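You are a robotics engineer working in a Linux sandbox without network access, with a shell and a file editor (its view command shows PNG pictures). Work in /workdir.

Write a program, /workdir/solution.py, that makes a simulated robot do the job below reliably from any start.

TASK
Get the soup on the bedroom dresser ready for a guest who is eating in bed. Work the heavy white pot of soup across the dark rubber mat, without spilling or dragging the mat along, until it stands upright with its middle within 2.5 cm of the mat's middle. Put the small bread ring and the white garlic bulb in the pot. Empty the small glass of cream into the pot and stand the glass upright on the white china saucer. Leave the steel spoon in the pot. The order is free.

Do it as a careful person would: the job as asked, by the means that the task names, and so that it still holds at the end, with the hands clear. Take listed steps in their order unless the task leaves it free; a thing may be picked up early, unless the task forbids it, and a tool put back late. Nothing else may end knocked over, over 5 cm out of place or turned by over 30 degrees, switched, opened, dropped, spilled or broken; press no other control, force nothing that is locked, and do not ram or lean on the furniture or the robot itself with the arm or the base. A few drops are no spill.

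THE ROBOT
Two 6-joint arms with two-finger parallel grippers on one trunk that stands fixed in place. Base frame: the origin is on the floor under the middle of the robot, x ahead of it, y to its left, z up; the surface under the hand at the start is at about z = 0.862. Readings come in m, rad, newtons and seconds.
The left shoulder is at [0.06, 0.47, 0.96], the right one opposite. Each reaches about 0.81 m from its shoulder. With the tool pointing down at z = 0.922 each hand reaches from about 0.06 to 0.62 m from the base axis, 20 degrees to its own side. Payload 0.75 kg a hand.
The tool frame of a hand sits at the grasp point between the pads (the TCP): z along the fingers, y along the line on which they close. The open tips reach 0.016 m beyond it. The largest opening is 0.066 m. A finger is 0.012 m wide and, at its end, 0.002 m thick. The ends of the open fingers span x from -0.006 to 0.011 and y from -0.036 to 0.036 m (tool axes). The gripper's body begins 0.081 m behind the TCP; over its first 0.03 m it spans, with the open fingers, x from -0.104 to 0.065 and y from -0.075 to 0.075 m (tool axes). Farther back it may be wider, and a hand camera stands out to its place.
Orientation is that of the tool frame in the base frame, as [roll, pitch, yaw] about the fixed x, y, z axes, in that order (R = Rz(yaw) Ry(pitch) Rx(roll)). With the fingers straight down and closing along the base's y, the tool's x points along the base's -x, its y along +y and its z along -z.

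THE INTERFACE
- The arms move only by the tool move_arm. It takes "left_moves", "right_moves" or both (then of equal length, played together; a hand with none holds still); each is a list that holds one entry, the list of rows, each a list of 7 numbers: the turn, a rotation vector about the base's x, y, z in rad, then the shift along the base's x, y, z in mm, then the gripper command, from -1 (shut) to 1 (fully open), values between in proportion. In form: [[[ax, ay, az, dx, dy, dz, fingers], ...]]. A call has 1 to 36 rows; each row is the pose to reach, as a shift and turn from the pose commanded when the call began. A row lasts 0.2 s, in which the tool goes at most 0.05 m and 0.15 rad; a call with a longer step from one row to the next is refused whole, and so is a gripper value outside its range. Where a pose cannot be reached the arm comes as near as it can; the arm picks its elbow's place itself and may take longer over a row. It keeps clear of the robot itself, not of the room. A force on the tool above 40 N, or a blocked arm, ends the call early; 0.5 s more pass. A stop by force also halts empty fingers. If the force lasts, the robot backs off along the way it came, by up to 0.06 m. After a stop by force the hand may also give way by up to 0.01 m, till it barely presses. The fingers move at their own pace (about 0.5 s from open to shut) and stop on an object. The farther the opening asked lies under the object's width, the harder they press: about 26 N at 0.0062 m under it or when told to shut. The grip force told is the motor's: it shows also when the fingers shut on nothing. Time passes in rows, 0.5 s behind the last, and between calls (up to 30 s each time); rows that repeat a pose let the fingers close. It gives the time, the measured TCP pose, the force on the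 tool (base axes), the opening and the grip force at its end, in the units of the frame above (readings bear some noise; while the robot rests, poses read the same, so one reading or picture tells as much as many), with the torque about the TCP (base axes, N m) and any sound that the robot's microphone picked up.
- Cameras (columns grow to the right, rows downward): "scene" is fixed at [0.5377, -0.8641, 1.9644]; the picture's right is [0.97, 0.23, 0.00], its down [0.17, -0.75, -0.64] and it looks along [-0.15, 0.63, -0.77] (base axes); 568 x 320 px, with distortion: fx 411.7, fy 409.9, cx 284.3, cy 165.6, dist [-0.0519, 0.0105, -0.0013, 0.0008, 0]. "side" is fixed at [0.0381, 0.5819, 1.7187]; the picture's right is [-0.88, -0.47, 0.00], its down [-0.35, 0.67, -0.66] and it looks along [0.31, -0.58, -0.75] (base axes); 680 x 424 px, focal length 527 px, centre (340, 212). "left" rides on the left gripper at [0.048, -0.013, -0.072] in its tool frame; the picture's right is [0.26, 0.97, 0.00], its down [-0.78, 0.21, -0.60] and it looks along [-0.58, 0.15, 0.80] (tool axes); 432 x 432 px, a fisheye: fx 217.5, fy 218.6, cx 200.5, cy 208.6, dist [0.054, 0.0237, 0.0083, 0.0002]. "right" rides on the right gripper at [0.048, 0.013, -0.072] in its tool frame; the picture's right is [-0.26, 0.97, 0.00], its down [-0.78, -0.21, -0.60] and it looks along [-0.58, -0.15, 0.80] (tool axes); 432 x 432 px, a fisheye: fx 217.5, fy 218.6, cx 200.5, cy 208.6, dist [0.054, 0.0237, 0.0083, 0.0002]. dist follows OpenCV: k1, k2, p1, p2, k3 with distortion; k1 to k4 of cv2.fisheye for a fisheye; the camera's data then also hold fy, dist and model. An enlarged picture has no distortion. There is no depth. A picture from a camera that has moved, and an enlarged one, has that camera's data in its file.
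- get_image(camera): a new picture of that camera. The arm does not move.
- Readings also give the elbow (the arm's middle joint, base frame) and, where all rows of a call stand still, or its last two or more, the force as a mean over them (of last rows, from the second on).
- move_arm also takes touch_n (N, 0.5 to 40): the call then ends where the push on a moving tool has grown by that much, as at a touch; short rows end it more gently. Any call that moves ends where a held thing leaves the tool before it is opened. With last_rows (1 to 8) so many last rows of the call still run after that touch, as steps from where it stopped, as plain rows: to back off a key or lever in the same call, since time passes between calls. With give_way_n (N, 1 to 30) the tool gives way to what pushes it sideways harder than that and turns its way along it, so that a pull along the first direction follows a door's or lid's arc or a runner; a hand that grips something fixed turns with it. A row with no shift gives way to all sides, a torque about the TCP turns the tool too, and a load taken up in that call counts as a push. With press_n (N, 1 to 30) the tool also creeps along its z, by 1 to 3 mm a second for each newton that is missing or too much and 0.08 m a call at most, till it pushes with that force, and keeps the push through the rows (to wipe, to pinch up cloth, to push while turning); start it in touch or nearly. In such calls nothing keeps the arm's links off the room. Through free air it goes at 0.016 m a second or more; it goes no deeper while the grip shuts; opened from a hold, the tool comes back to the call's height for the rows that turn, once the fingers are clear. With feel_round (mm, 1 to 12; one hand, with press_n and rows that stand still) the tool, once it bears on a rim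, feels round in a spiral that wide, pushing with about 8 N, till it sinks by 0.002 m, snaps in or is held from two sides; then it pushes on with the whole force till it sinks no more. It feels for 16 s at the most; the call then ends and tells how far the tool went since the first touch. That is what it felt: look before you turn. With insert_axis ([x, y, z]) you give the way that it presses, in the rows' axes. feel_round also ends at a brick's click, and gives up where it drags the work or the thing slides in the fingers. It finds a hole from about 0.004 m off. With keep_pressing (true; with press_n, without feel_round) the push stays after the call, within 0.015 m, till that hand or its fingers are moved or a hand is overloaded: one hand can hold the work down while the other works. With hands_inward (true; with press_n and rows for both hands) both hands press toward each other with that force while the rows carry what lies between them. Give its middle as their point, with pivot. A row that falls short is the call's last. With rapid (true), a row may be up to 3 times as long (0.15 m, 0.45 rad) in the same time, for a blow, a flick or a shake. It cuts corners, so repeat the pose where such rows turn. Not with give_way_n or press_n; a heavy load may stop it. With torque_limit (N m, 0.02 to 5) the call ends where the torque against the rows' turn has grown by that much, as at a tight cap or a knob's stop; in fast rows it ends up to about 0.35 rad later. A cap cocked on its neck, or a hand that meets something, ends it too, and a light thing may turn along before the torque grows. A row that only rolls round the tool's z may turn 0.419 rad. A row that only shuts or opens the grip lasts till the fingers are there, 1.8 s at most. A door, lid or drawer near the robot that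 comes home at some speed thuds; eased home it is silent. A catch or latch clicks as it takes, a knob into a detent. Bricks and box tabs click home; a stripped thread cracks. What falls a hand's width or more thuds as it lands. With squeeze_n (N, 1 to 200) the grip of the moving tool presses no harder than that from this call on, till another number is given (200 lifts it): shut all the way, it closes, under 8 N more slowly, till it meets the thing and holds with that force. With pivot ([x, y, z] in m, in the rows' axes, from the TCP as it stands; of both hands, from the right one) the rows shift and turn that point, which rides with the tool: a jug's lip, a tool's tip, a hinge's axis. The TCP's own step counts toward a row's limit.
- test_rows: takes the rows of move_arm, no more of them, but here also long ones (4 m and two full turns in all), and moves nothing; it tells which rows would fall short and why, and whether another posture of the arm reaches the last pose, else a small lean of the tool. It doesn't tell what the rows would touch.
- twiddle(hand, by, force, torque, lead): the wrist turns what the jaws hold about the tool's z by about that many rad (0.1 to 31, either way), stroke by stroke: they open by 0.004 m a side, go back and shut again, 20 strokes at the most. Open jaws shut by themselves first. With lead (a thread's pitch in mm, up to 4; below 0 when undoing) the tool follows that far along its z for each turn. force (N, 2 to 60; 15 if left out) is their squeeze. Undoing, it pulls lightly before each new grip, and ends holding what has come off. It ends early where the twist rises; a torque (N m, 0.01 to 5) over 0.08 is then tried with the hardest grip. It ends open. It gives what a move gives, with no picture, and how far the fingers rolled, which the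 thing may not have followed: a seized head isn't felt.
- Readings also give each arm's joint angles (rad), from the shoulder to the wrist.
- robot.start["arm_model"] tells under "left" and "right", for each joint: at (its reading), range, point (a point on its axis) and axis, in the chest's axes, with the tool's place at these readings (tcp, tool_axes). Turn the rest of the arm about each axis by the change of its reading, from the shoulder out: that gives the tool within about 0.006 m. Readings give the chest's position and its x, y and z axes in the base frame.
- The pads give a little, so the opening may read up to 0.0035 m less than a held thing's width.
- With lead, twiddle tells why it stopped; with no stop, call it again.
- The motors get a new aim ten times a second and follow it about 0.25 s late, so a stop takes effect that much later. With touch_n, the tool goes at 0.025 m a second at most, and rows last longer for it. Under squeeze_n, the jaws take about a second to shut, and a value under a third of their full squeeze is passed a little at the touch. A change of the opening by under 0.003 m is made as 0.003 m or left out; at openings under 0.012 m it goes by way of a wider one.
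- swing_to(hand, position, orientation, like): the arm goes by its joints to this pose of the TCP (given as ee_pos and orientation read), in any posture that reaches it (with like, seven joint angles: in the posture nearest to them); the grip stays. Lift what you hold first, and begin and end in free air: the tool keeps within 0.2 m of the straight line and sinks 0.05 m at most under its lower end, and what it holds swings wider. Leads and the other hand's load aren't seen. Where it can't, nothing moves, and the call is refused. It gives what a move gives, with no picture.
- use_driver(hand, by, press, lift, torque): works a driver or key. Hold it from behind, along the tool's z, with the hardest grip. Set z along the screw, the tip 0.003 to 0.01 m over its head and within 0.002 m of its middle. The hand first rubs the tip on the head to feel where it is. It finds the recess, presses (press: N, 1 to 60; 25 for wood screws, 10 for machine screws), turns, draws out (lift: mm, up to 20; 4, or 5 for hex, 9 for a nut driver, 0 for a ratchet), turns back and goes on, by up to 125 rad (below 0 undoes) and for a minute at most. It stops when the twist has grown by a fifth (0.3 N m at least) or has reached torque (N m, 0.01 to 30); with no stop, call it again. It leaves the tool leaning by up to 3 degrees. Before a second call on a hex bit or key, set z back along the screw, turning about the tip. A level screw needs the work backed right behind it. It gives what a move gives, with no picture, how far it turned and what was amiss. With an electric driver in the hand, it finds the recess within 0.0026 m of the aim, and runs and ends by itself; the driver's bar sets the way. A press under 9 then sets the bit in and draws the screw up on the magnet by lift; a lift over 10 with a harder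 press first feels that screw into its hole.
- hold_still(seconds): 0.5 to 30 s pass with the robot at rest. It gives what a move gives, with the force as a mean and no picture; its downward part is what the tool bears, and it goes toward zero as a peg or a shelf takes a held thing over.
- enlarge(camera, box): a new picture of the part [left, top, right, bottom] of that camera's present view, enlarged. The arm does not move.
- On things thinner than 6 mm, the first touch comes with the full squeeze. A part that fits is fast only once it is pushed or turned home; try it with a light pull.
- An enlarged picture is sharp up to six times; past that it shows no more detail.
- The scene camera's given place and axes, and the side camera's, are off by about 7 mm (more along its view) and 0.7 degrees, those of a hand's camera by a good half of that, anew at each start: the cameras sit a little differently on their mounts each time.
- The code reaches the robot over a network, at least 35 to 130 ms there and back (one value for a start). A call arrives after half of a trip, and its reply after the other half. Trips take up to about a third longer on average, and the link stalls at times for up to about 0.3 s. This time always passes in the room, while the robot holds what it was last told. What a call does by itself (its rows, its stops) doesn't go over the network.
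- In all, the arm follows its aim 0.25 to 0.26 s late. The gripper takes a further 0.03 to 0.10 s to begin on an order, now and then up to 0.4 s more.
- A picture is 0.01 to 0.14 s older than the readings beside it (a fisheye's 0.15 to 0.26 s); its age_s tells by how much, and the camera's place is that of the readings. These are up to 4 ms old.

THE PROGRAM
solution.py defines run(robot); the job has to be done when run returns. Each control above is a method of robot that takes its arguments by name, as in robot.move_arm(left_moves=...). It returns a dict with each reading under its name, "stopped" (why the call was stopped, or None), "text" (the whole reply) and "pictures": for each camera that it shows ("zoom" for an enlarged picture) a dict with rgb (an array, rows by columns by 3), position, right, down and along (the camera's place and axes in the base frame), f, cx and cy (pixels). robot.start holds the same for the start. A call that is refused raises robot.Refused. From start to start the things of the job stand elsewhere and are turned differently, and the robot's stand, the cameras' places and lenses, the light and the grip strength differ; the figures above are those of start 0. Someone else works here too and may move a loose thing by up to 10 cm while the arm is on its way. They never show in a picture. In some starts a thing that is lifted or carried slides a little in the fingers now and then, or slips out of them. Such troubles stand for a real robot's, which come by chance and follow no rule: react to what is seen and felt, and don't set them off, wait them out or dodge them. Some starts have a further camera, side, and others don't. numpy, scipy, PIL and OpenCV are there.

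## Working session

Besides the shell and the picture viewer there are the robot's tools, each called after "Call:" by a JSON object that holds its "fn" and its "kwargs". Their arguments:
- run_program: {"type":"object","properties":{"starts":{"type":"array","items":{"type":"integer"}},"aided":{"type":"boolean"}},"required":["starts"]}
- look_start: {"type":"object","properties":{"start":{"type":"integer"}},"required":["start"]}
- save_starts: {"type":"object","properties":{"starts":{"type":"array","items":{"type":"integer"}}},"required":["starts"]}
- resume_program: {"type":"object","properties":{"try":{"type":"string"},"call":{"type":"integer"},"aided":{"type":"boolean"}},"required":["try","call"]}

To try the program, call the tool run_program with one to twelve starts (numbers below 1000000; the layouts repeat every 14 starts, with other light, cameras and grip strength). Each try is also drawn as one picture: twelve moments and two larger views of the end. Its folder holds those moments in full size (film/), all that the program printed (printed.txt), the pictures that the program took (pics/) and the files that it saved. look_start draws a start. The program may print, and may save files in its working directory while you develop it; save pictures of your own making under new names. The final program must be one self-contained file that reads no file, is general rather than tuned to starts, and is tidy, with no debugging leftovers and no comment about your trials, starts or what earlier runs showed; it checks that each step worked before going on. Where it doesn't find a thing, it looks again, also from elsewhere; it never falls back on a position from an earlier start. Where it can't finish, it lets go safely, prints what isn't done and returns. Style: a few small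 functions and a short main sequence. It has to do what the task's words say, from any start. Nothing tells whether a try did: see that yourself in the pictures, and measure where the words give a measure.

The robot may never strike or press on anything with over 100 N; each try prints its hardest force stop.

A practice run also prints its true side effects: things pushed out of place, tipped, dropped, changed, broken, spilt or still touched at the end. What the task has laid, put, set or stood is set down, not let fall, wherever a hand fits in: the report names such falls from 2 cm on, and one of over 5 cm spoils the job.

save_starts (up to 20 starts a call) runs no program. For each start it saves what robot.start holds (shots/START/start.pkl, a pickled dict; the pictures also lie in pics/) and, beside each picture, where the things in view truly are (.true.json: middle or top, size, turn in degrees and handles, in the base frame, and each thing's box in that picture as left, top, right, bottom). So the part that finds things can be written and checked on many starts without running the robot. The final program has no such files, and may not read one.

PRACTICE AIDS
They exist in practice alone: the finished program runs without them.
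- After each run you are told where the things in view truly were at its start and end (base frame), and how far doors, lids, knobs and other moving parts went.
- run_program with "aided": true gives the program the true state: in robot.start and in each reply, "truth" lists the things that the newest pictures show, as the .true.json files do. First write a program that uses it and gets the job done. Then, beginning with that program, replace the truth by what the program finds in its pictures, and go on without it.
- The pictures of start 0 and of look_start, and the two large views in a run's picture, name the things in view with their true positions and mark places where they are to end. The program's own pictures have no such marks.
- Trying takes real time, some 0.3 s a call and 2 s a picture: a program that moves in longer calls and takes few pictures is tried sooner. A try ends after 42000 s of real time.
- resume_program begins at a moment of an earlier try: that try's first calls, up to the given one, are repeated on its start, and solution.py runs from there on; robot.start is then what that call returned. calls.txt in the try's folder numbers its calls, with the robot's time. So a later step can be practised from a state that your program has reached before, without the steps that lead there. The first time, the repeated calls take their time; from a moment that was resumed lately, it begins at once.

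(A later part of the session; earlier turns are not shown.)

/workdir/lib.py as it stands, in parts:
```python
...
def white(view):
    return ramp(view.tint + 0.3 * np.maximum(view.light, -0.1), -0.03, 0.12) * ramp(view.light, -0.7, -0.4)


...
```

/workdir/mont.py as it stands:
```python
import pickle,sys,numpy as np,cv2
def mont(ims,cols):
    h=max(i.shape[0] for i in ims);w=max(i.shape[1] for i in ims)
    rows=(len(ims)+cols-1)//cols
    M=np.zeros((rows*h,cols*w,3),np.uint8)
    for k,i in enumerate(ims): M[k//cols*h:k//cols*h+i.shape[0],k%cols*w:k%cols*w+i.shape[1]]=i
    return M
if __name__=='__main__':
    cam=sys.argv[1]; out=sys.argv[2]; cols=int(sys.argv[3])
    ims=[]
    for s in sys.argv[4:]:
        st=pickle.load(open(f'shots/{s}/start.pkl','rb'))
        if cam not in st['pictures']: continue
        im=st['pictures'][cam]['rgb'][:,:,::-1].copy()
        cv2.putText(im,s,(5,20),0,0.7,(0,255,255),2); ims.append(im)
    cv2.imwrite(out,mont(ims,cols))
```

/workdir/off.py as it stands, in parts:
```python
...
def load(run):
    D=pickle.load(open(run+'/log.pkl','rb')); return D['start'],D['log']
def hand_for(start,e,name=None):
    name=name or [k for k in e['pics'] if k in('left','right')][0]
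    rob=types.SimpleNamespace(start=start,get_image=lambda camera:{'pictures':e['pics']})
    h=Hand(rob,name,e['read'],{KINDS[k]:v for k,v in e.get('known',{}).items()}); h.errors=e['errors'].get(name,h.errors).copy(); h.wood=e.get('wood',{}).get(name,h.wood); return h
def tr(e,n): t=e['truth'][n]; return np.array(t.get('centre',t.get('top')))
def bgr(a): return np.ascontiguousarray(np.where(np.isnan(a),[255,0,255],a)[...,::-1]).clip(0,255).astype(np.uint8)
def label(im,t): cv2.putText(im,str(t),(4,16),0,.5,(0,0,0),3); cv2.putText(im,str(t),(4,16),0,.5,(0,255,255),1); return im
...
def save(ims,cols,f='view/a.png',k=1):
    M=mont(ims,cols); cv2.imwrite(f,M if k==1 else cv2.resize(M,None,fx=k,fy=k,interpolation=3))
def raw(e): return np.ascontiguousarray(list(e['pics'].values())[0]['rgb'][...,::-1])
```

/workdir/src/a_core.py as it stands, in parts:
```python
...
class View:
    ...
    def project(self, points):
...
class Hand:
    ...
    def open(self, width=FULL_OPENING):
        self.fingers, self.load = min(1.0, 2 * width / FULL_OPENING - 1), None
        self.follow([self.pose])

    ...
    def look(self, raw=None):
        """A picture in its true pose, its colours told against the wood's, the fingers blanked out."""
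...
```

```bash
cd /workdir && cat off.py sm.sh lg.sh pv.py fs.py; ls runs; ./sm.sh 009 | cut -c1-220
```

```text
"""offline helpers: rebuild views from a run's log.pkl"""
import pickle,types,sys,glob
from lib import *
from mont import mont
np.set_printoptions(precision=4,suppress=True,linewidth=200)
KINDS={k.name:k for k in globals().values() if isinstance(k,Kind)}
def load(run):
    D=pickle.load(open(run+'/log.pkl','rb')); return D['start'],D['log']
def hand_for(start,e,name=None):
    name=name or [k for k in e['pics'] if k in('left','right')][0]
    rob=types.SimpleNamespace(start=start,get_image=lambda camera:{'pictures':e['pics']})
    h=Hand(rob,name,e['read'],{KINDS[k]:v for k,v in e.get('known',{}).items()}); h.errors=e['errors'].get(name,h.errors).copy(); h.wood=e.get('wood',{}).get(name,h.wood); return h
def tr(e,n): t=e['truth'][n]; return np.array(t.get('centre',t.get('top')))
def bgr(a): return np.ascontiguousarray(np.where(np.isnan(a),[255,0,255],a)[...,::-1]).clip(0,255).astype(np.uint8)
def label(im,t): cv2.putText(im,str(t),(4,16),0,.5,(0,0,0),3); cv2.putText(im,str(t),(4,16),0,.5,(0,255,255),1); return im
def draw(im,v,P,col=(0,255,0)):
    for u in v.project(np.reshape(P,(-1,3))): cv2.circle(im,(int(round(u[0])),int(round(u[1]))),1,col,-1)
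def save(ims,cols,f='view/a.png',k=1):
    M=mont(ims,cols); cv2.imwrite(f,M if k==1 else cv2.resize(M,None,fx=k,fy=k,interpolation=3))
def raw(e): return np.ascontiguousarray(list(e['pics'].values())[0]['rgb'][...,::-1])
#!/bin/bash
for d in runs/$1_*; do echo == $d; cat $d/printed.txt; grep '^#!!' $d/log.txt | cut -c1-130;  grep 'stopped\|REFUSED\|sound\|heard\|reach' $d/log.txt | grep -v '^#\|get_image' | sed -E 's/stops so far[^N]*N//; s/ +/ /g' | cut -c1-250; grep '# locate' $d/log.txt | awk '{k=$3; v=($3=="bread"?$5:$4); a[k]=a[k]" "v} END{for(k in a) if (k!="mat") printf "%s%s; ",k,a[k]}' | sed 's/ 0\./ /g'; echo; done
#!/bin/bash
# lg.sh run from [to]
awk -v a=$2 -v b=${3:-9999} '{ if ($1 ~ /^[0-9]+$/) n=$1; if (n>=a && n<=b) print }' runs/$1/log.txt | grep -v get_image | sed -E 's/attempt>//; s/stops so far[^N]*N//; s/ q \[[^]]*\]//; s/ +/ /g' | cut -c1-${W:-200}
from off import *
# pv.py run from to [cols] [scale] [cam]
st,L=load('runs/'+sys.argv[1]); a,b=int(sys.argv[2]),int(sys.argv[3]); cols=int(sys.argv[4]) if len(sys.argv)>4 else 4; k=float(sys.argv[5]) if len(sys.argv)>5 else .7
ims=[label(raw(e).copy(),'%d %s'%(e['n'],e['who'][:30])) for e in L if a<=e['n']<=b and (len(sys.argv)<7 or sys.argv[6] in e['pics'])]
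save(ims,cols,k=k)
from off import *
import collections,re
A=collections.defaultdict(list)
for run in sys.argv[1:]:
    for l in open(run+'/log.txt'):
        m=re.match(r'(\d+) [\d.]+ (\S+) ([lr]) (\d+) d .* e (\[.*?\]) F (\[.*?\]) .* q (\[.*?\])',l)
        if m: A[re.sub(r'attempt>|look_closely>|travel>|>glide|>move','',m[2])].append([np.linalg.norm(eval(m[6])),eval(m[7])[2],np.hypot(*eval(m[5])[:2]),eval(m[5])[2]])
for k,v in A.items():
    v=np.array(v)
    if v[:,0].max()>30 or v[:,2].max()>10 or abs(v[:,3]).max()>12: print('%-52s n%3d F %2.0f/%2.0f elbow %.2f exy %2.0f/%2.0f ez %d..%d'%(k,len(v),np.median(v[:,0]),v[:,0].max(),v[:,1].min(),np.median(v[:,2]),v[:,2].max(),v[:,3].min(),v[:,3].max()))
002_start6
003_start11
003_start6
003_start8
004_start12
004_start4
004_start7
004_start8
005_start0
006_start0
007_start0
008_start1
008_start4
008_start8
009_start12
009_start2
009_start3
009_start5
009_start6
009_start9
== runs/009_start12
#!! TROUBLE add_ring the bread ring has slipped out
#!! TROUBLE add_ring the bread ring has slipped out
#!! TROUBLE add_ring the bread ring has slipped out
saucer 78 59; humidifier 54; pot 99 96 94 97 95 94 81 86 85 83 80 56 79; garlic 55 58; glass 92 81; spoon 49 44 48; bread 91 98 98 91 97 91 98; 
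== runs/009_start2
#!! TROUBLE add_ring the right hand was stopped in row 1 (right hand): the force on the tool passed its limit at 46 N (the reading
#!! TROUBLE add_ring the right hand was stopped in row 1 (right hand): the force on the tool passed its limit at 50 N (the reading
#!! TROUBLE add_ring the right hand was stopped in row 1 (right hand): the force on the tool passed its limit at 45 N (the reading
#!! TROUBLE stand_spoon the spoon is not in the fingers
#!! ASSIST spoon (np.float64(0.5183116875078391), array([ 0.6903, -0.3014,  0.862 ]), np.float64(-13.0))
154 243.4 add_ring>take_food>touch_down r 1 d [0.0, 0.0, -2.5] tip [ 0.2906 -0.4504 0.8618] e [0, 0, 3] F [-2.8, 2.4, 3.6] o 0.0655 0.1 q [0.06, -0.29, 2.53, 0.07, 0.78, -0.03] stopped in row 1 (right hand): the force on
168 256.9 add_ring>take_food>touch_down r 1 d [0.0, 0.0, -2.5] tip [ 0.2895 -0.4508 0.8621] e [0, 0, 3] F [-5.0, 3.0, 3.0] o 0.0655 0.0 q [0.06, -0.28, 2.52, 0.08, 0.79, -0.03] stopped in row 1 (right hand): the force on
182 270.2 add_ring>take_food>touch_down r 1 d [0.0, 0.0, -2.5] tip [ 0.2892 -0.4502 0.862 ] e [0, 0, 3] F [-3.8, 3.4, 2.8] o 0.0655 0.1 q [0.06, -0.29, 2.54, 0.07, 0.78, -0.04] stopped in row 1 (right hand): the force on
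saucer 73 71; humidifier 54; pot 97 76 92 97 83 96 78 88 58 80; garlic 78 60; glass 93 73; spoon 47 40 36 28 45; bread 94 1.00 99 99; 
== runs/009_start3
#!! TROUBLE add_ring the bread ring is not in the fingers
#!! TROUBLE add_ring the bread ring is not in the fingers
#!! TROUBLE add_ring the right hand was stopped in row 14 (right hand): the held thing left the tool; the commanded pose is now th
#!! TROUBLE add_garlic the bread ring has slipped out
#!! ASSIST pot (np.float64(0.5894637325210789), array([ 0.4328, -0.0443,  0.862 ]), np.float64(0.0))
199 315.7 add_ring>lay_in_pot>look_at_pot>look_closely>travel r 14 d [60.6, 258.9, 19.7] tip [ 0.4043 -0.0735 1.0389] e [16, 4, -7] F [3.7, 5.4, 5.1] o 0.0258 0.1 q [0.95, 0.22, 1.39, -0.2, 1.02, 0.4] heard: thud stopped
saucer 72 62; humidifier 56; pot 86 97 96 76 83 89 86 85 82 55 79; garlic 84 75; glass 89 88; spoon 55 47 49; bread 94 98 93 98 94 99; 
== runs/009_start5
#!! ASSIST pot (np.float64(0.4909108551547058), array([ 0.4226, -0.0983,  0.862 ]), np.float64(0.0))
saucer 81 62; humidifier 49; pot 1.00 88 97 87 93 88 85 80 83 76 50 74; garlic 45 38; glass 81 69; spoon 50 54 46; bread 85 97; 
== runs/009_start6
#!! TROUBLE add_ring the bread ring has slipped out
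#!! TROUBLE add_ring the bread ring has slipped out
#!! TROUBLE add_ring the bread ring has slipped out
#!! TROUBLE stand_spoon the spoon is not in the fingers
#!! ASSIST pot (np.float64(0.5117842924051474), array([ 0.4222, -0.046 ,  0.862 ]), np.float64(0.0))
saucer 79 68; humidifier 49; pot 1.00 1.00 98 79 97 98 91 84 84 85 80 50 79; garlic 66 61; glass 95 87; spoon 52 44 49 50 55; bread 92 98 92 97 91 98; 
== runs/009_start9
#!! TROUBLE add_ring the bread ring has slipped out
#!! TROUBLE add_ring the bread ring has slipped out
#!! TROUBLE add_ring the bread ring has slipped out
saucer 81 76; humidifier 49; pot 91 98 96 92 97 96 86 86 85 85 79 68 76; garlic 71 55; glass 93 92; spoon 56 43 48; bread 93 99 92 1.00 92 99; 
```

```bash
cd /workdir && for r in 009_start12 009_start2 009_start5; do echo == $r; grep -n 'add_ring' runs/$r/log.txt | grep -v get_image | head -24 | sed -E 's/^[0-9]+://; s/stops so far[^N]*N//; s/add_ring>take_food>//; s/ +/ /g' | cut -c1-170; done
```

```text
== 009_start12
138 219.4 open r 1 d [0.0, 0.0, 0.0] tip [ 0.2745 -0.1624 1.1748] e [-1, 0, 1] F [1.3, 3.3, -5.1] o 0.0656 0.1 q [1.15, -0.11, 1.32, -0.3, 1.62, 0.79]
139 222.2 look_closely>travel r 11 d [49.9, -81.8, -166.7] tip [ 0.3147 -0.2527 1.0189] e [-9, -8, 2] F [-0.7, 0.0, 6.1] o 0.0656 0.0 q [0.7, -0.16, 1.83, 0.05, 1.34, -0.
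140 224.3 look_closely>travel>settle r 8 d [4.1, 3.7, -77.5] tip [ 0.3188 -0.2498 0.942 ] e [-3, -3, -3] F [0.2, -0.1, 6.7] o 0.0656 0.0 q [0.7, -0.08, 2.01, 0.04, 1.09, 
141 225.7 look_closely>travel>settle r 4 d [2.4, 2.9, -19.6] tip [ 0.3222 -0.2476 0.9234] e [-1, -2, -2] F [1.3, 0.3, 6.7] o 0.0656 0.0 q [0.71, -0.05, 2.05, 0.02, 1.01, 
143 227.9 look_closely>travel>lift r 7 d [-0.2, -0.2, 105.3] tip [ 0.3224 -0.2474 1.0123] e [0, 0, -5] F [3.4, 0.5, -8.0] o 0.0656 0.1 q [0.71, -0.13, 1.82, 0.02, 1.31, -
144 229.5 look_closely>travel r 5 d [11.6, -55.9, 1.0] tip [ 0.3349 -0.3009 1.0186] e [-2, 1, 2] F [11.8, 8.5, 3.0] o 0.0656 0.0 q [0.55, -0.21, 1.88, 0.02, 1.32, -0.03]
145 231.7 look_closely>travel>settle r 8 d [0.8, -1.0, -81.7] tip [ 0.3327 -0.3025 0.9484] e [-3, -1, 3] F [-1.6, 1.3, 6.3] o 0.0656 0.1 q [0.55, -0.16, 2.08, 0.03, 1.08,
146 233.1 look_closely>travel>settle r 4 d [2.7, 0.0, -24.5] tip [ 0.3341 -0.3035 0.9231] e [-2, -2, -2] F [0.3, 0.5, 6.2] o 0.0656 0.1 q [0.55, -0.12, 2.13, 0.03, 0.99, 
148 234.6 settle r 4 d [3.0, -18.6, -21.3] tip [ 0.3366 -0.3219 0.902 ] e [-4, -2, -3] F [-1.1, 1.2, 6.6] o 0.0656 0.1 q [0.49, -0.1, 2.19, 0.03, 0.93, -0.04]
149 235.8 settle r 3 d [4.1, 1.6, 3.0] tip [ 0.3376 -0.322 0.901 ] e [-3, -2, -4] F [-7.4, -2.3, 0.5] o 0.0656 0.0 q [0.49, -0.1, 2.19, 0.03, 0.92, -0.04]
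150 237.2 touch_down>settle r 4 d [-1.1, -0.4, -29.1] tip [ 0.3415 -0.3219 0.8756] e [1, -2, 0] F [1.4, -0.1, 5.9] o 0.0656 0.0 q [0.48, -0.05, 2.23, 0.03, 0.82, -0.04]
151 237.9 touch_down r 1 d [-0.2, -0.1, -3.2] tip [ 0.3411 -0.3222 0.8736] e [0, 0, 0] F [1.3, -0.2, 5.9] o 0.0656 0.0 q [0.49, -0.04, 2.23, 0.02, 0.82, -0.04]
152 238.7 touch_down r 1 d [0.0, 0.0, -2.5] tip [ 0.3416 -0.3218 0.8708] e [1, 0, 0] F [0.9, -1.0, 7.0] o 0.0656 0.0 q [0.49, -0.04, 2.24, 0.02, 0.8, -0.04]
153 239.5 touch_down r 1 d [-0.1, -0.1, -2.9] tip [ 0.341 -0.3222 0.8681] e [-1, 0, 0] F [0.3, -0.5, 6.8] o 0.0656 0.0 q [0.49, -0.03, 2.24, 0.02, 0.79, -0.04]
154 240.3 touch_down r 1 d [-0.4, -0.2, -2.8] tip [ 0.3406 -0.3222 0.8648] e [0, 0, -1] F [1.4, -0.6, 7.4] o 0.0656 0.1 q [0.49, -0.02, 2.25, 0.02, 0.78, -0.04]
155 241.1 touch_down r 1 d [-1.0, -0.5, -3.4] tip [ 0.3404 -0.3222 0.8631] e [0, 0, 1] F [0.5, -1.0, 14.3] o 0.0656 0.0 q [0.49, -0.02, 2.25, 0.02, 0.77, -0.04]
156 241.8 touch_down r 1 d [-0.3, -0.2, -2.8] tip [ 0.3406 -0.322 0.8631] e [0, 0, 3] F [1.9, -1.4, 23.1] o 0.0651 0.1 q [0.49, -0.02, 2.26, 0.02, 0.77, -0.04]
157 242.6 touch_down r 1 d [-0.4, -0.2, -2.8] tip [ 0.3408 -0.3219 0.863 ] e [0, 0, 2] F [-4.9, -2.9, 27.3] o 0.0651 0.2 q [0.49, -0.03, 2.26, 0.03, 0.76, -0.05]
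158 243.4 touch_down r 1 d [0.0, 0.0, 2.9] tip [ 0.3404 -0.3221 0.863 ] e [0, 0, -3] F [-9.1, -7.2, 13.6] o 0.0653 0.0 q [0.48, -0.03, 2.26, 0.03, 0.76, -0.04]
159 249.4 grasp>shut r 3 d [0.0, 0.0, 0.0] tip [ 0.3393 -0.3202 0.8629] e [-1, 2, 0] F [-2.6, -1.6, 18.9] o 0.0602 8.1 q [0.49, -0.03, 2.26, 0.03, 0.77, -0.03]
160 251.2 grasp>lift r 6 d [3.6, 2.0, 38.9] tip [ 0.3389 -0.3221 0.8841] e [0, -2, -9] F [2.2, 0.9, -9.7] o 0.0408 0.1 q [0.49, -0.06, 2.21, 0.02, 0.87, -0.03]
162 253.6 add_ring>lay_in_pot>look_at_pot>look_closely>travel>lift r 9 d [0.0, 0.0, 132.9] tip [ 0.3435 -0.3213 1.0152] e [5, 1, -2] F [3.2, 0.5, -8.3] o 0.0 7.2 q [0.49,
163 257.0 add_ring>lay_in_pot>look_at_pot>look_closely>travel r 14 d [46.4, 247.4, 20.7] tip [ 0.3955 -0.0699 1.0456] e [8, 8, 0] F [-8.5, -12.4, -6.0] o 0.0 7.1 q [0.95,
165 259.1 add_ring>lay_in_pot>settle r 7 d [14.4, 10.8, -54.3] tip [ 0.4059 -0.0609 0.9897] e [-2, 1, -13] F [-12.6, -14.2, -5.4] o 0.0 7.9 q [0.89, 0.44, 1.15, -0.02, 1.
== 009_start2
143 227.9 open r 1 d [0.0, 0.0, 0.0] tip [ 0.2743 -0.1625 1.1767] e [0, 0, 1] F [2.7, 5.5, 0.1] o 0.0658 0.1 q [1.13, -0.11, 1.31, -0.27, 1.64, 0.82]
144 232.1 look_closely>travel r 17 d [26.9, -286.0, -166.2] tip [ 0.2906 -0.4642 1.0191] e [-9, -16, 2] F [-0.9, 1.6, 3.4] o 0.0658 0.0 q [0.01, -0.48, 2.12, 0.06, 1.43, 
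145 234.4 look_closely>travel>settle r 8 d [7.3, 12.3, -74.5] tip [ 0.2976 -0.4532 0.9461] e [0, -1, 1] F [-0.6, -1.9, 7.6] o 0.0658 0.1 q [0.05, -0.43, 2.33, 0.07, 1.13,
146 235.8 look_closely>travel>settle r 4 d [2.2, 4.6, -21.1] tip [ 0.3004 -0.4455 0.9247] e [1, 3, 0] F [1.1, -2.0, 6.5] o 0.0658 0.0 q [0.08, -0.4, 2.38, 0.07, 1.03, -0.
148 237.4 settle r 4 d [-3.9, -5.7, -20.2] tip [ 0.2949 -0.4507 0.9058] e [-2, 0, 1] F [0.9, 1.4, 7.7] o 0.0658 0.0 q [0.06, -0.38, 2.44, 0.07, 0.96, -0.03]
149 239.0 touch_down>settle r 5 d [1.1, -0.5, -30.5] tip [ 0.2961 -0.4506 0.8734] e [-1, 1, -3] F [1.8, 0.1, 8.4] o 0.0658 0.0 q [0.06, -0.3, 2.5, 0.08, 0.82, -0.04]
150 239.8 touch_down r 1 d [-2.7, -0.2, -5.3] tip [ 0.2938 -0.4506 0.8693] e [-2, 0, -2] F [1.1, -1.0, 7.4] o 0.0658 0.0 q [0.06, -0.3, 2.51, 0.07, 0.81, -0.04]
151 240.6 touch_down r 1 d [-1.8, -0.1, -4.1] tip [ 0.292 -0.4504 0.8653] e [-2, 0, -1] F [0.0, -2.1, 5.8] o 0.0658 0.0 q [0.06, -0.29, 2.52, 0.07, 0.8, -0.03]
152 241.4 touch_down r 1 d [-1.8, -0.1, -4.0] tip [ 0.2907 -0.4503 0.8617] e [-1, 0, -1] F [3.0, -1.5, 18.1] o 0.0655 0.2 q [0.06, -0.28, 2.52, 0.07, 0.78, -0.03]
153 242.3 touch_down r 1 d [-2.4, -0.2, -4.0] tip [ 0.2908 -0.4504 0.8616] e [0, 0, 2] F [5.3, -0.7, 28.8] o 0.0655 0.1 q [0.06, -0.28, 2.53, 0.07, 0.78, -0.03]
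154 243.4 touch_down r 1 d [0.0, 0.0, -2.5] tip [ 0.2906 -0.4504 0.8618] e [0, 0, 3] F [-2.8, 2.4, 3.6] o 0.0655 0.1 q [0.06, -0.29, 2.53, 0.07, 0.78, -0.03] stopped in r
#!! TROUBLE add_ring the right hand was stopped in row 1 (right hand): the force on the tool passed its limit at 46 N (the readings are from after the stop); the commande
157 245.2 open r 1 d [0.0, 0.0, 0.0] tip [ 0.2906 -0.4503 0.8618] e [0, 0, 0] F [-5.0, 1.4, 5.6] o 0.0655 0.0 q [0.06, -0.29, 2.53, 0.07, 0.78, -0.03] 
158 247.0 look_closely>travel>settle r 6 d [7.8, -0.3, 48.8] tip [ 0.2971 -0.4524 0.9045] e [2, -2, -1] F [1.3, 0.2, -10.2] o 0.0658 0.0 q [0.06, -0.38, 2.44, 0.06, 0.95,
159 248.4 look_closely>travel>settle r 4 d [0.7, 1.4, 21.3] tip [ 0.3 -0.4512 0.9256] e [3, 0, 1] F [1.6, -0.8, -9.8] o 0.0658 0.0 q [0.06, -0.4, 2.38, 0.06, 1.04, -0.0] 
161 250.1 settle r 4 d [-6.7, -0.8, -28.6] tip [ 0.2961 -0.4521 0.9063] e [-1, 0, 1] F [-0.4, 0.5, 6.5] o 0.0658 0.0 q [0.06, -0.38, 2.44, 0.06, 0.96, -0.03] 
162 251.7 touch_down>settle r 5 d [0.0, 0.2, -30.7] tip [ 0.2959 -0.4515 0.8756] e [-1, 0, 0] F [1.6, -1.0, 8.3] o 0.0658 0.1 q [0.05, -0.3, 2.49, 0.07, 0.84, -0.03] 
163 252.5 touch_down r 1 d [-0.5, -0.0, -3.8] tip [ 0.2945 -0.4513 0.8724] e [-1, 0, -1] F [0.9, -1.1, 8.3] o 0.0658 0.0 q [0.06, -0.3, 2.5, 0.07, 0.82, -0.03] 
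164 253.3 touch_down r 1 d [-2.5, -0.2, -4.2] tip [ 0.2926 -0.4504 0.8678] e [-2, 1, -2] F [1.7, 1.0, 6.9] o 0.0658 0.1 q [0.06, -0.29, 2.51, 0.08, 0.82, -0.04] 
165 254.2 touch_down r 1 d [-1.1, -0.1, -4.4] tip [ 0.2899 -0.4503 0.8632] e [-3, 0, -2] F [0.4, -0.3, 6.7] o 0.0658 0.1 q [0.06, -0.28, 2.52, 0.08, 0.8, -0.04] 
166 255.0 touch_down r 1 d [-2.9, -0.2, -4.6] tip [ 0.2895 -0.4508 0.8619] e [0, -1, 1] F [0.6, 1.5, 25.1] o 0.0655 0.0 q [0.06, -0.28, 2.52, 0.07, 0.8, -0.04] 
167 255.8 touch_down r 1 d [-0.4, -0.0, -2.8] tip [ 0.2897 -0.4509 0.8619] e [0, 0, 3] F [-3.8, 1.1, 31.4] o 0.0655 0.1 q [0.06, -0.28, 2.52, 0.07, 0.8, -0.04] 
168 256.9 touch_down r 1 d [0.0, 0.0, -2.5] tip [ 0.2895 -0.4508 0.8621] e [0, 0, 3] F [-5.0, 3.0, 3.0] o 0.0655 0.0 q [0.06, -0.28, 2.52, 0.08, 0.79, -0.03] stopped in r
#!! TROUBLE add_ring the right hand was stopped in row 1 (right hand): the force on the tool passed its limit at 50 N (the readings are from after the stop); the commande
== 009_start5
139 214.3 open r 1 d [0.0, 0.0, 0.0] tip [ 0.2746 -0.1627 1.1703] e [-1, 0, 2] F [1.1, -0.5, -7.1] o 0.0658 0.0 q [1.16, -0.1, 1.34, -0.32, 1.62, 0.88]
140 218.1 look_closely>travel r 16 d [171.1, -207.0, -159.2] tip [ 0.431 -0.378 1.0179] e [-10, -7, 1] F [-11.8, -2.4, -5.2] o 0.0658 0.0 q [0.24, 0.0, 1.67, 0.04, 1.36, 
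141 220.3 look_closely>travel>settle r 8 d [3.8, 4.5, -77.3] tip [ 0.4381 -0.3761 0.9447] e [-1, -4, 0] F [1.4, -0.6, 6.4] o 0.0658 0.1 q [0.25, 0.07, 1.83, 0.03, 1.12, 0
142 221.6 look_closely>travel>settle r 4 d [1.9, 4.9, -20.7] tip [ 0.4405 -0.3716 0.9243] e [-1, -1, -1] F [1.2, -0.4, 5.3] o 0.0658 0.1 q [0.26, 0.1, 1.86, 0.02, 1.05, 0
144 223.1 settle r 4 d [-0.6, 0.0, -20.0] tip [ 0.4405 -0.3716 0.9052] e [0, 0, 0] F [2.2, -0.1, 5.8] o 0.0658 0.1 q [0.26, 0.13, 1.9, 0.02, 0.98, 0.05]
145 224.7 touch_down>settle r 5 d [-0.6, -0.0, -29.8] tip [ 0.4397 -0.371 0.8748] e [0, 1, -1] F [1.7, 0.0, 6.3] o 0.0658 0.0 q [0.27, 0.18, 1.96, 0.02, 0.88, 0.05]
146 225.4 touch_down r 1 d [-1.0, -0.3, -3.8] tip [ 0.4392 -0.371 0.871 ] e [-1, 0, -1] F [2.9, -0.5, 6.0] o 0.0658 0.1 q [0.27, 0.18, 1.96, 0.02, 0.87, 0.05]
147 226.2 touch_down r 1 d [-1.5, -0.4, -3.9] tip [ 0.4375 -0.3716 0.8672] e [-2, -1, -1] F [1.8, -0.6, 6.7] o 0.0658 0.1 q [0.27, 0.18, 1.97, 0.02, 0.87, 0.05]
148 226.9 touch_down r 1 d [-1.5, -0.4, -3.8] tip [ 0.4365 -0.3717 0.8657] e [-1, 0, 1] F [3.1, 0.3, 12.2] o 0.0655 0.1 q [0.27, 0.18, 1.97, 0.02, 0.86, 0.06]
149 227.7 touch_down r 1 d [-0.2, -0.1, -2.7] tip [ 0.4368 -0.3717 0.8655] e [0, 0, 2] F [3.0, -2.0, 20.3] o 0.0655 0.0 q [0.27, 0.18, 1.98, 0.02, 0.86, 0.06]
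150 228.4 touch_down r 1 d [-0.1, -0.0, -2.6] tip [ 0.4368 -0.3718 0.8655] e [0, 0, 2] F [-0.6, -1.3, 22.8] o 0.0655 0.0 q [0.27, 0.18, 1.98, 0.02, 0.85, 0.06]
151 229.2 touch_down r 1 d [0.0, 0.0, 2.8] tip [ 0.4367 -0.3718 0.8655] e [0, 0, -3] F [-1.7, -3.0, 17.6] o 0.0655 0.0 q [0.27, 0.18, 1.98, 0.02, 0.85, 0.06]
152 235.2 grasp>shut r 3 d [0.0, 0.0, 0.0] tip [ 0.4367 -0.3715 0.8656] e [0, 0, 0] F [-3.3, -1.4, 12.9] o 0.0445 6.0 q [0.27, 0.18, 1.98, 0.02, 0.85, 0.06]
153 236.9 grasp>lift r 6 d [4.6, 1.2, 41.4] tip [ 0.435 -0.3719 0.8856] e [-2, 0, -10] F [0.7, 0.2, -9.1] o 0.0421 8.9 q [0.26, 0.15, 1.94, 0.02, 0.94, 0.05]
154 238.3 grasp>lift r 4 d [0.0, 0.0, 10.0] tip [ 0.4352 -0.3719 0.8958] e [0, 0, 0] F [0.1, 0.1, -9.0] o 0.0421 8.7 q [0.26, 0.14, 1.92, 0.02, 0.97, 0.05]
156 240.5 add_ring>lay_in_pot>look_at_pot>look_closely>travel>lift r 8 d [0.2, 0.1, 121.5] tip [ 0.4402 -0.3706 1.0162] e [5, 1, -1] F [1.3, -0.1, -8.3] o 0.0421 9.2 q [0
157 243.8 add_ring>lay_in_pot>look_at_pot>look_closely>travel r 14 d [-49.8, 252.2, 22.6] tip [ 0.3988 -0.1157 1.0516] e [12, 7, 6] F [-7.8, -11.6, -5.2] o 0.0421 8.7 q [
159 245.9 add_ring>lay_in_pot>settle r 7 d [11.9, 5.5, -56.6] tip [ 0.4048 -0.1113 0.995 ] e [-3, 2, -8] F [-12.4, -12.0, -5.9] o 0.0421 9.3 q [0.83, 0.3, 1.37, -0.02, 1.
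160 247.2 add_ring>lay_in_pot>settle r 4 d [6.8, -0.9, -14.2] tip [ 0.4109 -0.1125 0.9803] e [-1, 0, -3] F [-13.7, -13.2, -5.3] o 0.0421 8.8 q [0.8, 0.39, 1.26, 0.02, 1.3
161 248.6 add_ring>lay_in_pot>settle r 4 d [0.7, 0.5, -27.6] tip [ 0.4137 -0.111 0.9573] e [0, -2, -2] F [-0.3, 1.4, 5.1] o 0.0421 8.9 q [0.8, 0.42, 1.29, 0.02, 1.29, 0.0
162 249.9 add_ring>lay_in_pot>settle r 4 d [3.2, 4.2, -22.6] tip [ 0.4174 -0.1081 0.9334] e [0, -1, -6] F [0.9, 2.0, 5.6] o 0.0421 9.2 q [0.8, 0.44, 1.33, 0.02, 1.21, 0.0
163 251.3 add_ring>lay_in_pot>settle r 4 d [0.6, 1.5, -25.1] tip [ 0.4189 -0.1072 0.9081] e [-1, -3, -6] F [0.1, -1.0, 4.5] o 0.0421 8.9 q [0.8, 0.48, 1.37, 0.02, 1.16, 0
164 252.7 add_ring>lay_in_pot>settle r 4 d [1.5, 4.0, -19.5] tip [ 0.421 -0.1031 0.8888] e [-1, -2, -6] F [0.5, 0.5, 5.6] o 0.0421 8.8 q [0.8, 0.51, 1.38, 0.02, 1.11, 0.0
166 253.6 add_ring>lay_in_pot>release>open r 1 d [0.0, 0.0, 0.0] tip [ 0.4208 -0.1028 0.888 ] e [0, 0, -1] F [2.4, 1.8, 5.6] o 0.0512 0.0 q [0.8, 0.51, 1.38, 0.02, 1.1, 0
```

```bash
cd /workdir && for r in 008_start1 008_start4 008_start8 007_start0; do echo == $r; grep -n 'add_ring>take_food' runs/$r/log.txt | grep -v 'get_image\|look_closely' | head -24 | sed -E 's/^[0-9]+://; s/stops so far[^N]*N//; s/add_ring>take_food>//; s/ +/ /g' | cut -c1-170; done; python3 - <<'E'
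from off import *
st,L=load('runs/009_start12')
for k,v in L[-1]['truth'].items(): print(k,{a:b for a,b in v.items() if a not in('name','box')})
E
```

```text
== 008_start1
145 238.8 attempt>open r 1 d [0.0, 0.0, 0.0] tip [ 0.2784 -0.1646 1.1776] e [0, 0, 1] F [2.0, 1.4, -5.6] o 0.0658 0.1 q [1.09, -0.1, 1.3, -0.2, 1.64, 0.81] 
149 245.3 attempt>settle r 4 d [-0.6, -1.6, -21.6] tip [ 0.2962 -0.2891 0.9215] e [-1, 0, -3] F [1.6, 0.3, 8.7] o 0.0658 0.1 q [0.61, -0.19, 2.21, 0.12, 1.02, -0.05] 
150 246.7 attempt>settle r 4 d [-1.2, -3.3, -20.1] tip [ 0.2941 -0.2913 0.9014] e [-3, -1, -4] F [1.8, 1.8, 7.9] o 0.0658 0.0 q [0.61, -0.16, 2.26, 0.12, 0.94, -0.03] 
151 247.9 attempt>settle r 3 d [6.6, 3.2, 10.4] tip [ 0.2956 -0.2918 0.9019] e [-2, -1, -3] F [-2.1, -2.6, -5.0] o 0.0658 0.1 q [0.61, -0.16, 2.26, 0.11, 0.94, -0.01] 
152 249.4 attempt>settle r 4 d [-6.1, -4.6, -27.9] tip [ 0.295 -0.2913 0.8835] e [-1, 0, -1] F [1.3, 2.6, 7.2] o 0.0658 0.1 q [0.61, -0.13, 2.29, 0.12, 0.87, -0.02] 
153 250.8 attempt>settle r 4 d [1.5, -0.0, -19.9] tip [ 0.2958 -0.2906 0.864 ] e [-2, 0, -1] F [2.4, 0.6, 9.2] o 0.0658 0.0 q [0.61, -0.08, 2.32, 0.12, 0.78, -0.03] 
154 254.6 attempt>grasp>shut r 3 d [0.0, 0.0, 0.0] tip [ 0.2953 -0.2902 0.8638] e [0, 0, 0] F [0.1, 0.4, 10.6] o 0.0395 8.0 q [0.61, -0.08, 2.32, 0.12, 0.78, -0.03] 
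155 256.5 attempt>grasp>lift r 6 d [5.3, 4.0, 42.0] tip [ 0.2969 -0.2911 0.8933] e [2, -1, 0] F [-1.4, -0.1, -10.5] o 0.0393 8.0 q [0.61, -0.15, 2.27, 0.11, 0.9, -0.01] 
== 008_start4
133 214.8 attempt>open r 1 d [0.0, 0.0, 0.0] tip [ 0.2726 -0.163 1.1729] e [0, 0, 0] F [1.6, 3.4, 4.1] o 0.0656 0.0 q [1.15, -0.11, 1.33, -0.34, 1.67, 0.83] 
137 221.5 attempt>settle r 5 d [-1.5, -1.3, -39.7] tip [ 0.3736 -0.3117 0.8972] e [-6, -1, -8] F [2.8, 2.4, 6.5] o 0.0656 0.2 q [0.46, 0.03, 2.06, -0.01, 1.0, 0.02] 
138 222.6 attempt>settle r 3 d [9.0, 3.2, 17.6] tip [ 0.3777 -0.3103 0.9003] e [-1, 0, -5] F [-0.2, 0.6, -11.3] o 0.0656 0.0 q [0.46, 0.03, 2.05, -0.01, 1.0, 0.02] 
139 223.8 attempt>settle r 3 d [1.4, 0.1, 4.7] tip [ 0.379 -0.3106 0.9042] e [0, 0, -1] F [0.5, 0.3, -8.0] o 0.0656 0.2 q [0.46, 0.02, 2.05, -0.01, 1.0, 0.02] 
140 225.2 attempt>settle r 4 d [-9.5, -4.6, -36.2] tip [ 0.3749 -0.312 0.8839] e [-4, -2, -1] F [2.9, 1.0, 7.3] o 0.0656 0.1 q [0.46, 0.04, 2.09, -0.01, 0.93, 0.02] 
141 226.6 attempt>settle r 4 d [-0.3, -0.5, -22.4] tip [ 0.3737 -0.3138 0.8653] e [-5, -4, 0] F [-1.0, -0.6, 20.8] o 0.0656 0.0 q [0.46, 0.08, 2.12, -0.01, 0.87, 0.02] 
142 227.7 attempt>settle r 3 d [8.5, 5.1, 2.1] tip [ 0.3754 -0.3126 0.8657] e [-4, -2, 1] F [-25.1, -14.5, 13.9] o 0.0656 0.0 q [0.46, 0.08, 2.12, -0.01, 0.87, 0.0] 
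143 229.0 attempt>settle r 3 d [3.7, 2.4, -0.7] tip [ 0.3777 -0.3108 0.8653] e [-1, -1, 0] F [5.4, 2.3, 4.8] o 0.0656 0.8 q [0.46, 0.09, 2.11, -0.01, 0.87, 0.0] stopped i
146 230.6 attempt>open r 1 d [0.0, 0.0, 0.0] tip [ 0.3777 -0.3109 0.8653] e [0, 0, 0] F [3.9, 2.5, 4.7] o 0.0656 0.2 q [0.46, 0.09, 2.11, -0.01, 0.87, 0.0] 
151 237.3 attempt>settle r 4 d [-1.0, -0.3, -25.2] tip [ 0.3744 -0.3119 0.9226] e [-3, -1, -2] F [3.1, 0.4, 7.4] o 0.0656 0.0 q [0.46, -0.02, 2.03, -0.01, 1.05, 0.03] 
152 238.7 attempt>settle r 4 d [-1.4, -1.2, -22.5] tip [ 0.3734 -0.3126 0.9 ] e [-5, -2, -5] F [2.5, 1.3, 6.8] o 0.0656 0.2 q [0.46, 0.02, 2.06, -0.01, 1.0, 0.02] 
153 239.9 attempt>settle r 3 d [8.6, 3.9, 12.1] tip [ 0.3777 -0.311 0.9025] e [-1, -1, -3] F [-8.1, -4.6, -5.2] o 0.0656 0.0 q [0.46, 0.02, 2.05, -0.01, 1.0, 0.02] 
154 241.2 attempt>settle r 4 d [-8.5, -4.2, -31.3] tip [ 0.3734 -0.313 0.8809] e [-5, -2, -4] F [2.4, 1.8, 7.7] o 0.0656 0.1 q [0.46, 0.05, 2.1, -0.01, 0.93, 0.02] 
155 242.6 attempt>settle r 4 d [-0.6, -0.3, -20.3] tip [ 0.3727 -0.3134 0.8652] e [-6, -3, 0] F [-3.6, -1.2, 25.6] o 0.0656 0.0 q [0.46, 0.08, 2.12, -0.01, 0.88, 0.0] 
156 244.1 attempt>settle r 3 d [11.2, 5.6, 4.1] tip [ 0.3736 -0.3126 0.8655] e [-5, -2, 1] F [4.0, 0.8, 5.2] o 0.0656 0.1 q [0.46, 0.08, 2.12, -0.01, 0.88, -0.01] stopped
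159 245.7 attempt>open r 1 d [0.0, 0.0, 0.0] tip [ 0.3736 -0.3127 0.8655] e [0, 0, 0] F [3.7, 1.1, 5.1] o 0.0656 0.1 q [0.46, 0.08, 2.12, -0.01, 0.88, -0.01] 
164 252.5 attempt>settle r 4 d [0.2, -0.7, -24.7] tip [ 0.3771 -0.3112 0.9238] e [-1, -1, -1] F [2.1, 1.9, 8.2] o 0.0656 0.1 q [0.46, -0.02, 2.02, -0.01, 1.06, 0.02] 
165 253.9 attempt>settle r 4 d [0.9, 0.2, -20.3] tip [ 0.3789 -0.3108 0.9024] e [-1, -1, -3] F [1.9, 1.5, 7.8] o 0.0656 0.0 q [0.46, 0.02, 2.05, -0.01, 0.99, 0.02] 
166 255.2 attempt>settle r 4 d [-2.6, -1.2, -20.2] tip [ 0.3757 -0.3127 0.8823] e [-4, -2, -3] F [2.2, 1.2, 7.7] o 0.0656 0.1 q [0.46, 0.05, 2.09, -0.01, 0.93, 0.02] 
167 256.6 attempt>settle r 4 d [1.0, 1.0, -19.8] tip [ 0.3767 -0.3122 0.8654] e [-3, -2, 0] F [1.9, -1.5, 22.9] o 0.0653 0.0 q [0.46, 0.09, 2.11, -0.01, 0.87, 0.02] 
168 257.8 attempt>settle r 3 d [7.3, 4.2, 3.2] tip [ 0.3769 -0.3118 0.8656] e [-3, -2, 1] F [-20.1, -12.1, 17.7] o 0.0653 0.0 q [0.46, 0.09, 2.11, -0.01, 0.87, 0.01] 
169 258.9 attempt>settle r 3 d [2.8, 1.6, -0.4] tip [ 0.3788 -0.3102 0.8655] e [-1, 0, 1] F [-20.8, -11.1, 13.2] o 0.0653 0.1 q [0.46, 0.09, 2.11, -0.01, 0.87, 0.01] 
170 262.3 attempt>grasp>shut r 3 d [0.0, 0.0, 0.0] tip [ 0.3827 -0.3091 0.8657] e [4, 1, 0] F [-14.9, -7.0, 11.7] o 0.0394 9.0 q [0.46, 0.09, 2.1, -0.01, 0.86, 0.04] 
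171 264.1 attempt>grasp>lift r 6 d [3.1, 1.6, 41.5] tip [ 0.3846 -0.3065 0.8887] e [2, 3, -7] F [-0.5, -0.1, -11.3] o 0.0394 8.5 q [0.46, 0.06, 2.06, -0.01, 0.94, 0.04] 
== 008_start8
133 224.6 attempt>open r 1 d [0.0, 0.0, 0.0] tip [ 0.2706 -0.1646 1.1729] e [0, 0, 0] F [0.9, -1.6, -1.0] o 0.0657 0.1 q [1.16, -0.12, 1.35, -0.37, 1.64, 0.82]
137 231.6 attempt>settle r 4 d [-0.0, -1.2, -20.1] tip [ 0.3754 -0.3352 0.9235] e [-1, 0, -1] F [1.3, 0.6, 7.0] o 0.0657 0.1 q [0.47, -0.03, 2.03, -0.15, 1.07, 0.82]
138 233.1 attempt>settle r 4 d [-0.3, -2.1, -20.0] tip [ 0.3759 -0.3378 0.9043] e [0, -1, -1] F [2.6, 2.5, 6.0] o 0.0657 0.0 q [0.45, -0.0, 2.07, -0.14, 1.0, 0.82]
139 234.6 attempt>settle r 4 d [-0.3, 0.3, -19.9] tip [ 0.3753 -0.3384 0.8842] e [-1, -1, -1] F [1.6, 0.5, 6.7] o 0.0657 0.1 q [0.46, 0.04, 2.11, -0.16, 0.94, 0.83]
140 236.0 attempt>settle r 4 d [0.5, 1.4, -20.0] tip [ 0.3767 -0.3369 0.8653] e [1, 0, 0] F [1.0, 0.1, 9.4] o 0.0653 0.0 q [0.46, 0.07, 2.13, -0.17, 0.87, 0.84]
141 239.7 attempt>grasp>shut r 3 d [0.0, 0.0, 0.0] tip [ 0.3775 -0.336 0.8651] e [1, 1, 0] F [1.3, 0.9, 10.1] o 0.0436 9.0 q [0.46, 0.08, 2.13, -0.16, 0.86, 0.83]
142 241.5 attempt>grasp>lift r 6 d [6.5, 3.2, 43.5] tip [ 0.3782 -0.3362 0.8927] e [1, 0, -2] F [-0.9, 0.2, -9.8] o 0.0436 8.9 q [0.46, 0.02, 2.09, -0.15, 0.96, 0.81]
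== 007_start0
small enamel pot {'centre': [0.417, -0.049, 0.908], 'size': [0.225, 0.146, 0.085], 'yaw': 0.0, 'tilt': 0, 'foot_top_z': [0.866, 0.951]}
bar mat {'centre': [0.42, -0.051, 0.864], 'size': [0.33, 0.22, 0.004], 'yaw': -90.0, 'tilt': 0, 'foot_top_z': [0.862, 0.866]}
hard bread ring {'centre': [0.339, -0.318, 0.867], 'size': [0.045, 0.039, 0.011], 'yaw': -38.0, 'tilt': 0, 'foot_top_z': [0.862, 0.873]}
small pot {'top': [0.417, -0.049, 0.87], 'size': [0.105, 0.105], 'yaw': 0.0}
garlic {'centre': [0.42, -0.015, 0.89], 'size': [0.048, 0.048, 0.042], 'yaw': -107.0, 'tilt': 10, 'foot_top_z': [0.864, 0.917]}
small glass {'centre': [0.555, 0.204, 0.894], 'size': [0.046, 0.046, 0.055], 'yaw': 85.0, 'tilt': 0, 'foot_top_z': [0.866, 0.921]}
saucer {'centre': [0.558, 0.205, 0.872], 'size': [0.14, 0.136, 0.021], 'yaw': -10.0, 'tilt': 0, 'foot_top_z': [0.862, 0.883]}
soup spoon {'centre': [0.405, -0.058, 0.916], 'size': [0.034, 0.191, 0.007], 'yaw': -74.0, 'tilt': 31, 'foot_top_z': [0.863, 0.969]}
humidifier dial {'centre': [0.375, 0.42, 0.906], 'handles': [[0.368, 0.42, 0.906]], 'moves': 'turns', 'axis': [1.0, 0.0, 0.0], 'pivot': [0.384, 0.42, 0.906], 'now': 0.0, 'shut_open': [0.0, 90.0]}
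air humidifier {'centre': [0.494, 0.4, 1.009], 'size': [0.184, 0.22, 0.293], 'yaw': -90.0, 'tilt': 0, 'foot_top_z': [0.862, 1.155]}
lid {'centre': [0.6, 0.55, 1.055], 'size': [0.036, 0.036, 0.016], 'yaw': -90.0, 'tilt': 0, 'foot_top_z': [1.047, 1.063]}
desk fan vanes {'centre': [0.531, -0.71, 1.082], 'moves': 'turns', 'axis': [1.0, 0.0, 0.0], 'pivot': [0.558, -0.71, 1.082], 'now': 0.0, 'shut_open': [0.0, 180.0]}
phone charging pad {'centre': [0.528, -0.5, 0.867], 'size': [0.104, 0.104, 0.011], 'yaw': -90.0, 'tilt': 0, 'foot_top_z': [0.862, 0.873]}
bottle of soft water {'centre': [0.6, 0.55, 0.961], 'size': [0.068, 0.068, 0.198], 'yaw': -90.0, 'tilt': 0, 'foot_top_z': [0.862, 1.06]}
battery charger {'centre': [0.525, -0.3, 0.877], 'size': [0.08, 0.105, 0.031], 'yaw': -90.0, 'tilt': 0, 'foot_top_z': [0.862, 0.893]}
desk fan speed dial {'centre': [0.515, -0.71, 0.909], 'handles': [[0.515, -0.71, 0.908]], 'moves': 'turns', 'axis': [0.0, 0.0, -1.0], 'pivot': [0.515, -0.71, 0.898], 'now': 0.0, 'shut_open': [0.0, 120.0]}
radio volume knob {'centre': [0.599, -0.299, 1.445], 'handles': [[0.597, -0.299, 1.445]], 'moves': 'turns', 'axis': [1.0, 0.0, 0.0], 'pivot': [0.607, -0.299, 1.445], 'now': 0.0, 'shut_open': [0.0, 270.0]}
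battery charger plug {'centre': [0.716, -0.3, 1.032], 'size': [0.036, 0.04, 0.043], 'yaw': -90.0, 'tilt': 90, 'foot_top_z': [1.012, 1.052]}
battery charger cord {'centre': [0.673, -0.299, 0.904], 'corners': [[0.71, -0.304, 0.917], [0.709, -0.303, 0.938], [0.58, -0.3, 0.871], [0.58, -0.3, 0.871]], 'top_z': 1.002}
battery charger left spring contact {'centre': [0.566, -0.281, 0.888], 'moves': 'slides', 'axis': [1.0, 0.0, 0.0], 'now': -0.0, 'shut_open': [0.0, 0.004]}
battery charger middle spring contact {'centre': [0.566, -0.3, 0.888], 'moves': 'slides', 'axis': [1.0, 0.0, 0.0], 'now': -0.0, 'shut_open': [0.0, 0.004]}
battery charger right spring contact {'centre': [0.566, -0.319, 0.888], 'moves': 'slides', 'axis': [1.0, 0.0, 0.0], 'now': -0.0, 'shut_open': [0.0, 0.004]}
right dresser top drawer {'centre': [0.423, -0.485, 0.705], 'handles': [[0.259, -0.485, 0.805]], 'moves': 'slides', 'axis': [-1.0, 0.0, 0.0], 'now': 0.0, 'shut_open': [0.0, 0.3]}
radio tuning knob {'centre': [0.599, -0.339, 1.445], 'handles': [[0.597, -0.339, 1.445]], 'moves': 'turns', 'axis': [1.0, 0.0, 0.0], 'pivot': [0.607, -0.339, 1.445], 'now': 0.0, 'shut_open': [0.0, 270.0]}
air humidifier plug {'centre': [0.716, 0.3, 1.032], 'size': [0.036, 0.04, 0.043], 'yaw': -90.0, 'tilt': 90, 'foot_top_z': [1.012, 1.052]}
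left dresser top drawer {'centre': [0.423, 0.245, 0.705], 'handles': [[0.259, 0.245, 0.805]], 'moves': 'slides', 'axis': [-1.0, 0.0, 0.0], 'now': 0.0, 'shut_open': [0.0, 0.3]}
air humidifier cord {'centre': [0.668, 0.328, 0.899], 'corners': [[0.705, 0.297, 0.952], [0.582, 0.4, 0.882], [0.582, 0.4, 0.882], [0.702, 0.292, 0.902]], 'top_z': 1.002}
phone charging pad cord {'centre': [0.674, -0.499, 0.904], 'corners': [[0.71, -0.504, 0.932], [0.582, -0.5, 0.868], [0.582, -0.5, 0.868], [0.71, -0.505, 0.91]], 'top_z': 1.002}
phone charging pad plug {'centre': [0.716, -0.5, 1.032], 'size': [0.036, 0.04, 0.043], 'yaw': -90.0, 'tilt': 90, 'foot_top_z': [1.012, 1.052]}
```

```bash
cd /workdir && python3 - <<'E'
import re,glob
for d in sorted(glob.glob('runs/009_*')):
    cur=None;out=[]
    for l in open(d+'/log.txt'):
        m=re.match(r'(\d+) [\d.]+ (\S+) ([lr]) (\d+) d (\[.*?\]) tip \[(.*?)\] e (\[.*?\]) F (\[.*?\])',l)
        if not m: continue
        if 'touch_down' in m[2] and 'ring' not in m[2]:
            k=m[2].split('>touch_down')[0]
            if k!=cur: out.append('\n  '+k.split('>')[-1][:14]+' @'+m[1]+':'); cur=k
            z=float(m[6].split()[2]); F=eval(m[8]); e=eval(m[7])
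            out.append(('s' if 'settle' in m[2] else '')+'%.1f/%.0f'%((z-.862)*1e3,F[2]))
        else: cur=None
    print(d,' '.join(out))
E
```

```text
runs/009_start12 
  stand_glass @64: s46.7/6 s27.9/5 s29.3/-2 27.7/6 21.7/5 21.6/13 21.6/14 21.6/9 
  take_spoon @94: s32.2/5 s15.1/5 10.6/5 6.2/8 6.0/12 5.9/15 6.0/12 
  lay_spoon_asid @106: s34.3/6 s14.5/3 10.4/4 5.5/6 4.4/13 4.3/14 4.2/15 4.3/9 
  take_spoon @280: s32.3/6 s12.3/7 7.3/5 2.9/12 2.9/15 2.8/12 3.0/8
runs/009_start2 
  stand_glass @65: s51.0/7 s33.1/6 26.2/6 25.2/10 25.1/14 25.0/17 25.1/10 
  take_spoon @94: s32.4/3 s9.9/0 s13.3/-8 10.6/-2 3.8/1 3.8/6 3.5/7 3.6/2 
  lay_spoon_asid @107: s19.4/5 s13.5/-2 12.0/5 9.5/6 5.2/5 2.0/5 1.9/7 1.9/10 1.9/7 
  take_spoon @222: s30.1/5 s11.2/-1 s12.8/-2 12.6/3 9.7/4 7.0/6 3.4/6 1.2/6 1.0/14 0.9/16 0.9/11 
  take_spoon @247: s31.8/7 s12.7/7 s10.9/-0 s11.7/-2 s13.6/-6 12.8/2 10.9/3 9.3/5 7.5/4 6.1/6 2.1/7 2.1/10 1.9/16 2.0/12
runs/009_start3 
  stand_glass @64: s47.3/6 s29.7/6 s30.3/-2 s30.5/-4 s36.1/-6 37.2/-0 37.6/5 37.1/-1 
  take_spoon @93: s35.7/5 s17.0/5 9.6/3 6.8/8 6.7/9 6.7/15 6.7/10 
  lay_spoon_asid @105: s33.8/6 s14.9/1 12.3/5 5.2/2 4.9/10 4.9/14 4.9/10 
  take_spoon @248: s30.8/6 s11.1/6 s12.2/-6 12.5/3 8.2/6 4.4/9 4.4/12 4.3/14 4.3/9
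runs/009_start5 
  stand_glass @64: s59.3/6 s33.7/5 27.6/5 26.2/14 26.1/16 25.9/15 25.8/14 
  take_spoon @93: s31.9/1 s11.3/0 s16.4/-6 14.0/-1 9.5/2 6.8/7 6.9/6 6.9/9 6.9/3 
  lay_spoon_asid @107: s34.0/5 s15.2/2 12.7/4 10.2/6 6.6/6 6.3/10 6.3/13 6.3/10 
  take_spoon @211: s35.1/6 s13.5/6 8.8/6 6.4/11 6.3/13 6.3/18 6.3/13
runs/009_start6 
  stand_glass @64: s53.1/5 s32.7/5 28.1/5 23.4/8 23.5/10 23.0/13 23.0/10 
  take_spoon @93: s34.5/6 s12.8/6 7.4/5 7.1/12 7.1/14 7.1/9 
  lay_spoon_asid @104: s31.8/6 s14.3/2 11.5/6 7.8/5 5.4/8 5.2/14 5.2/12 5.2/8 
  take_spoon @267: s32.4/6 s13.4/3 10.6/5 5.7/5 3.7/7 3.6/11 3.4/16 3.4/12 
  take_spoon @289: s32.1/7 s11.3/6 s11.0/1 s18.0/0 18.3/4 14.2/7 10.1/5 4.7/7 4.8/11 4.7/14 4.7/11
runs/009_start9 
  stand_glass @64: s53.9/5 s32.5/7 28.3/6 23.2/4 23.2/8 23.0/12 23.0/8 
  take_spoon @93: s34.7/6 s10.2/1 s16.4/2 16.4/4 13.5/6 6.0/1 4.7/12 4.6/5 4.6/16 4.6/10 
  lay_spoon_asid @108: s21.5/5 s10.6/-1 10.0/5 5.9/6 3.1/9 3.0/11 2.7/15 2.7/12 
  take_spoon @274: s31.2/6 s12.0/6 s12.2/-2 9.9/5 4.6/3 1.9/7 1.8/13 1.8/15 1.8/12
```

```bash
cd /workdir && cat > g1.py <<'E'
from off import *
ims=[]
for run in sorted(glob.glob('runs/00[789]_*')):
    st,L=load(run)
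    es=[e for e in L if any(l[0]=='garlic' for l in e.get('loc',[]))]
    if not es: print(run,'no loc'); continue
    for e in (es[0],es[-1]):
        h=hand_for(st,e); v=h.look(); p=tr(e,'garlic'); u=v.project(p).astype(int)
        r=int(np.linalg.norm(v.project(p+[0,.06,0])-u)); 
        def crop(a):
            a=cv2.copyMakeBorder(a,200,200,200,200,0); return cv2.resize(a[u[1]+200-r:u[1]+200+r,u[0]+200-r:u[0]+200+r],(150,150),interpolation=1)
        ims+=[label(crop(raw(e)),run[5:]),crop(bgr(np.repeat(white(v)[...,None]*255,3,-1)))]
save(ims,8)
E
python3 g1.py
```

```text
(no output)
```

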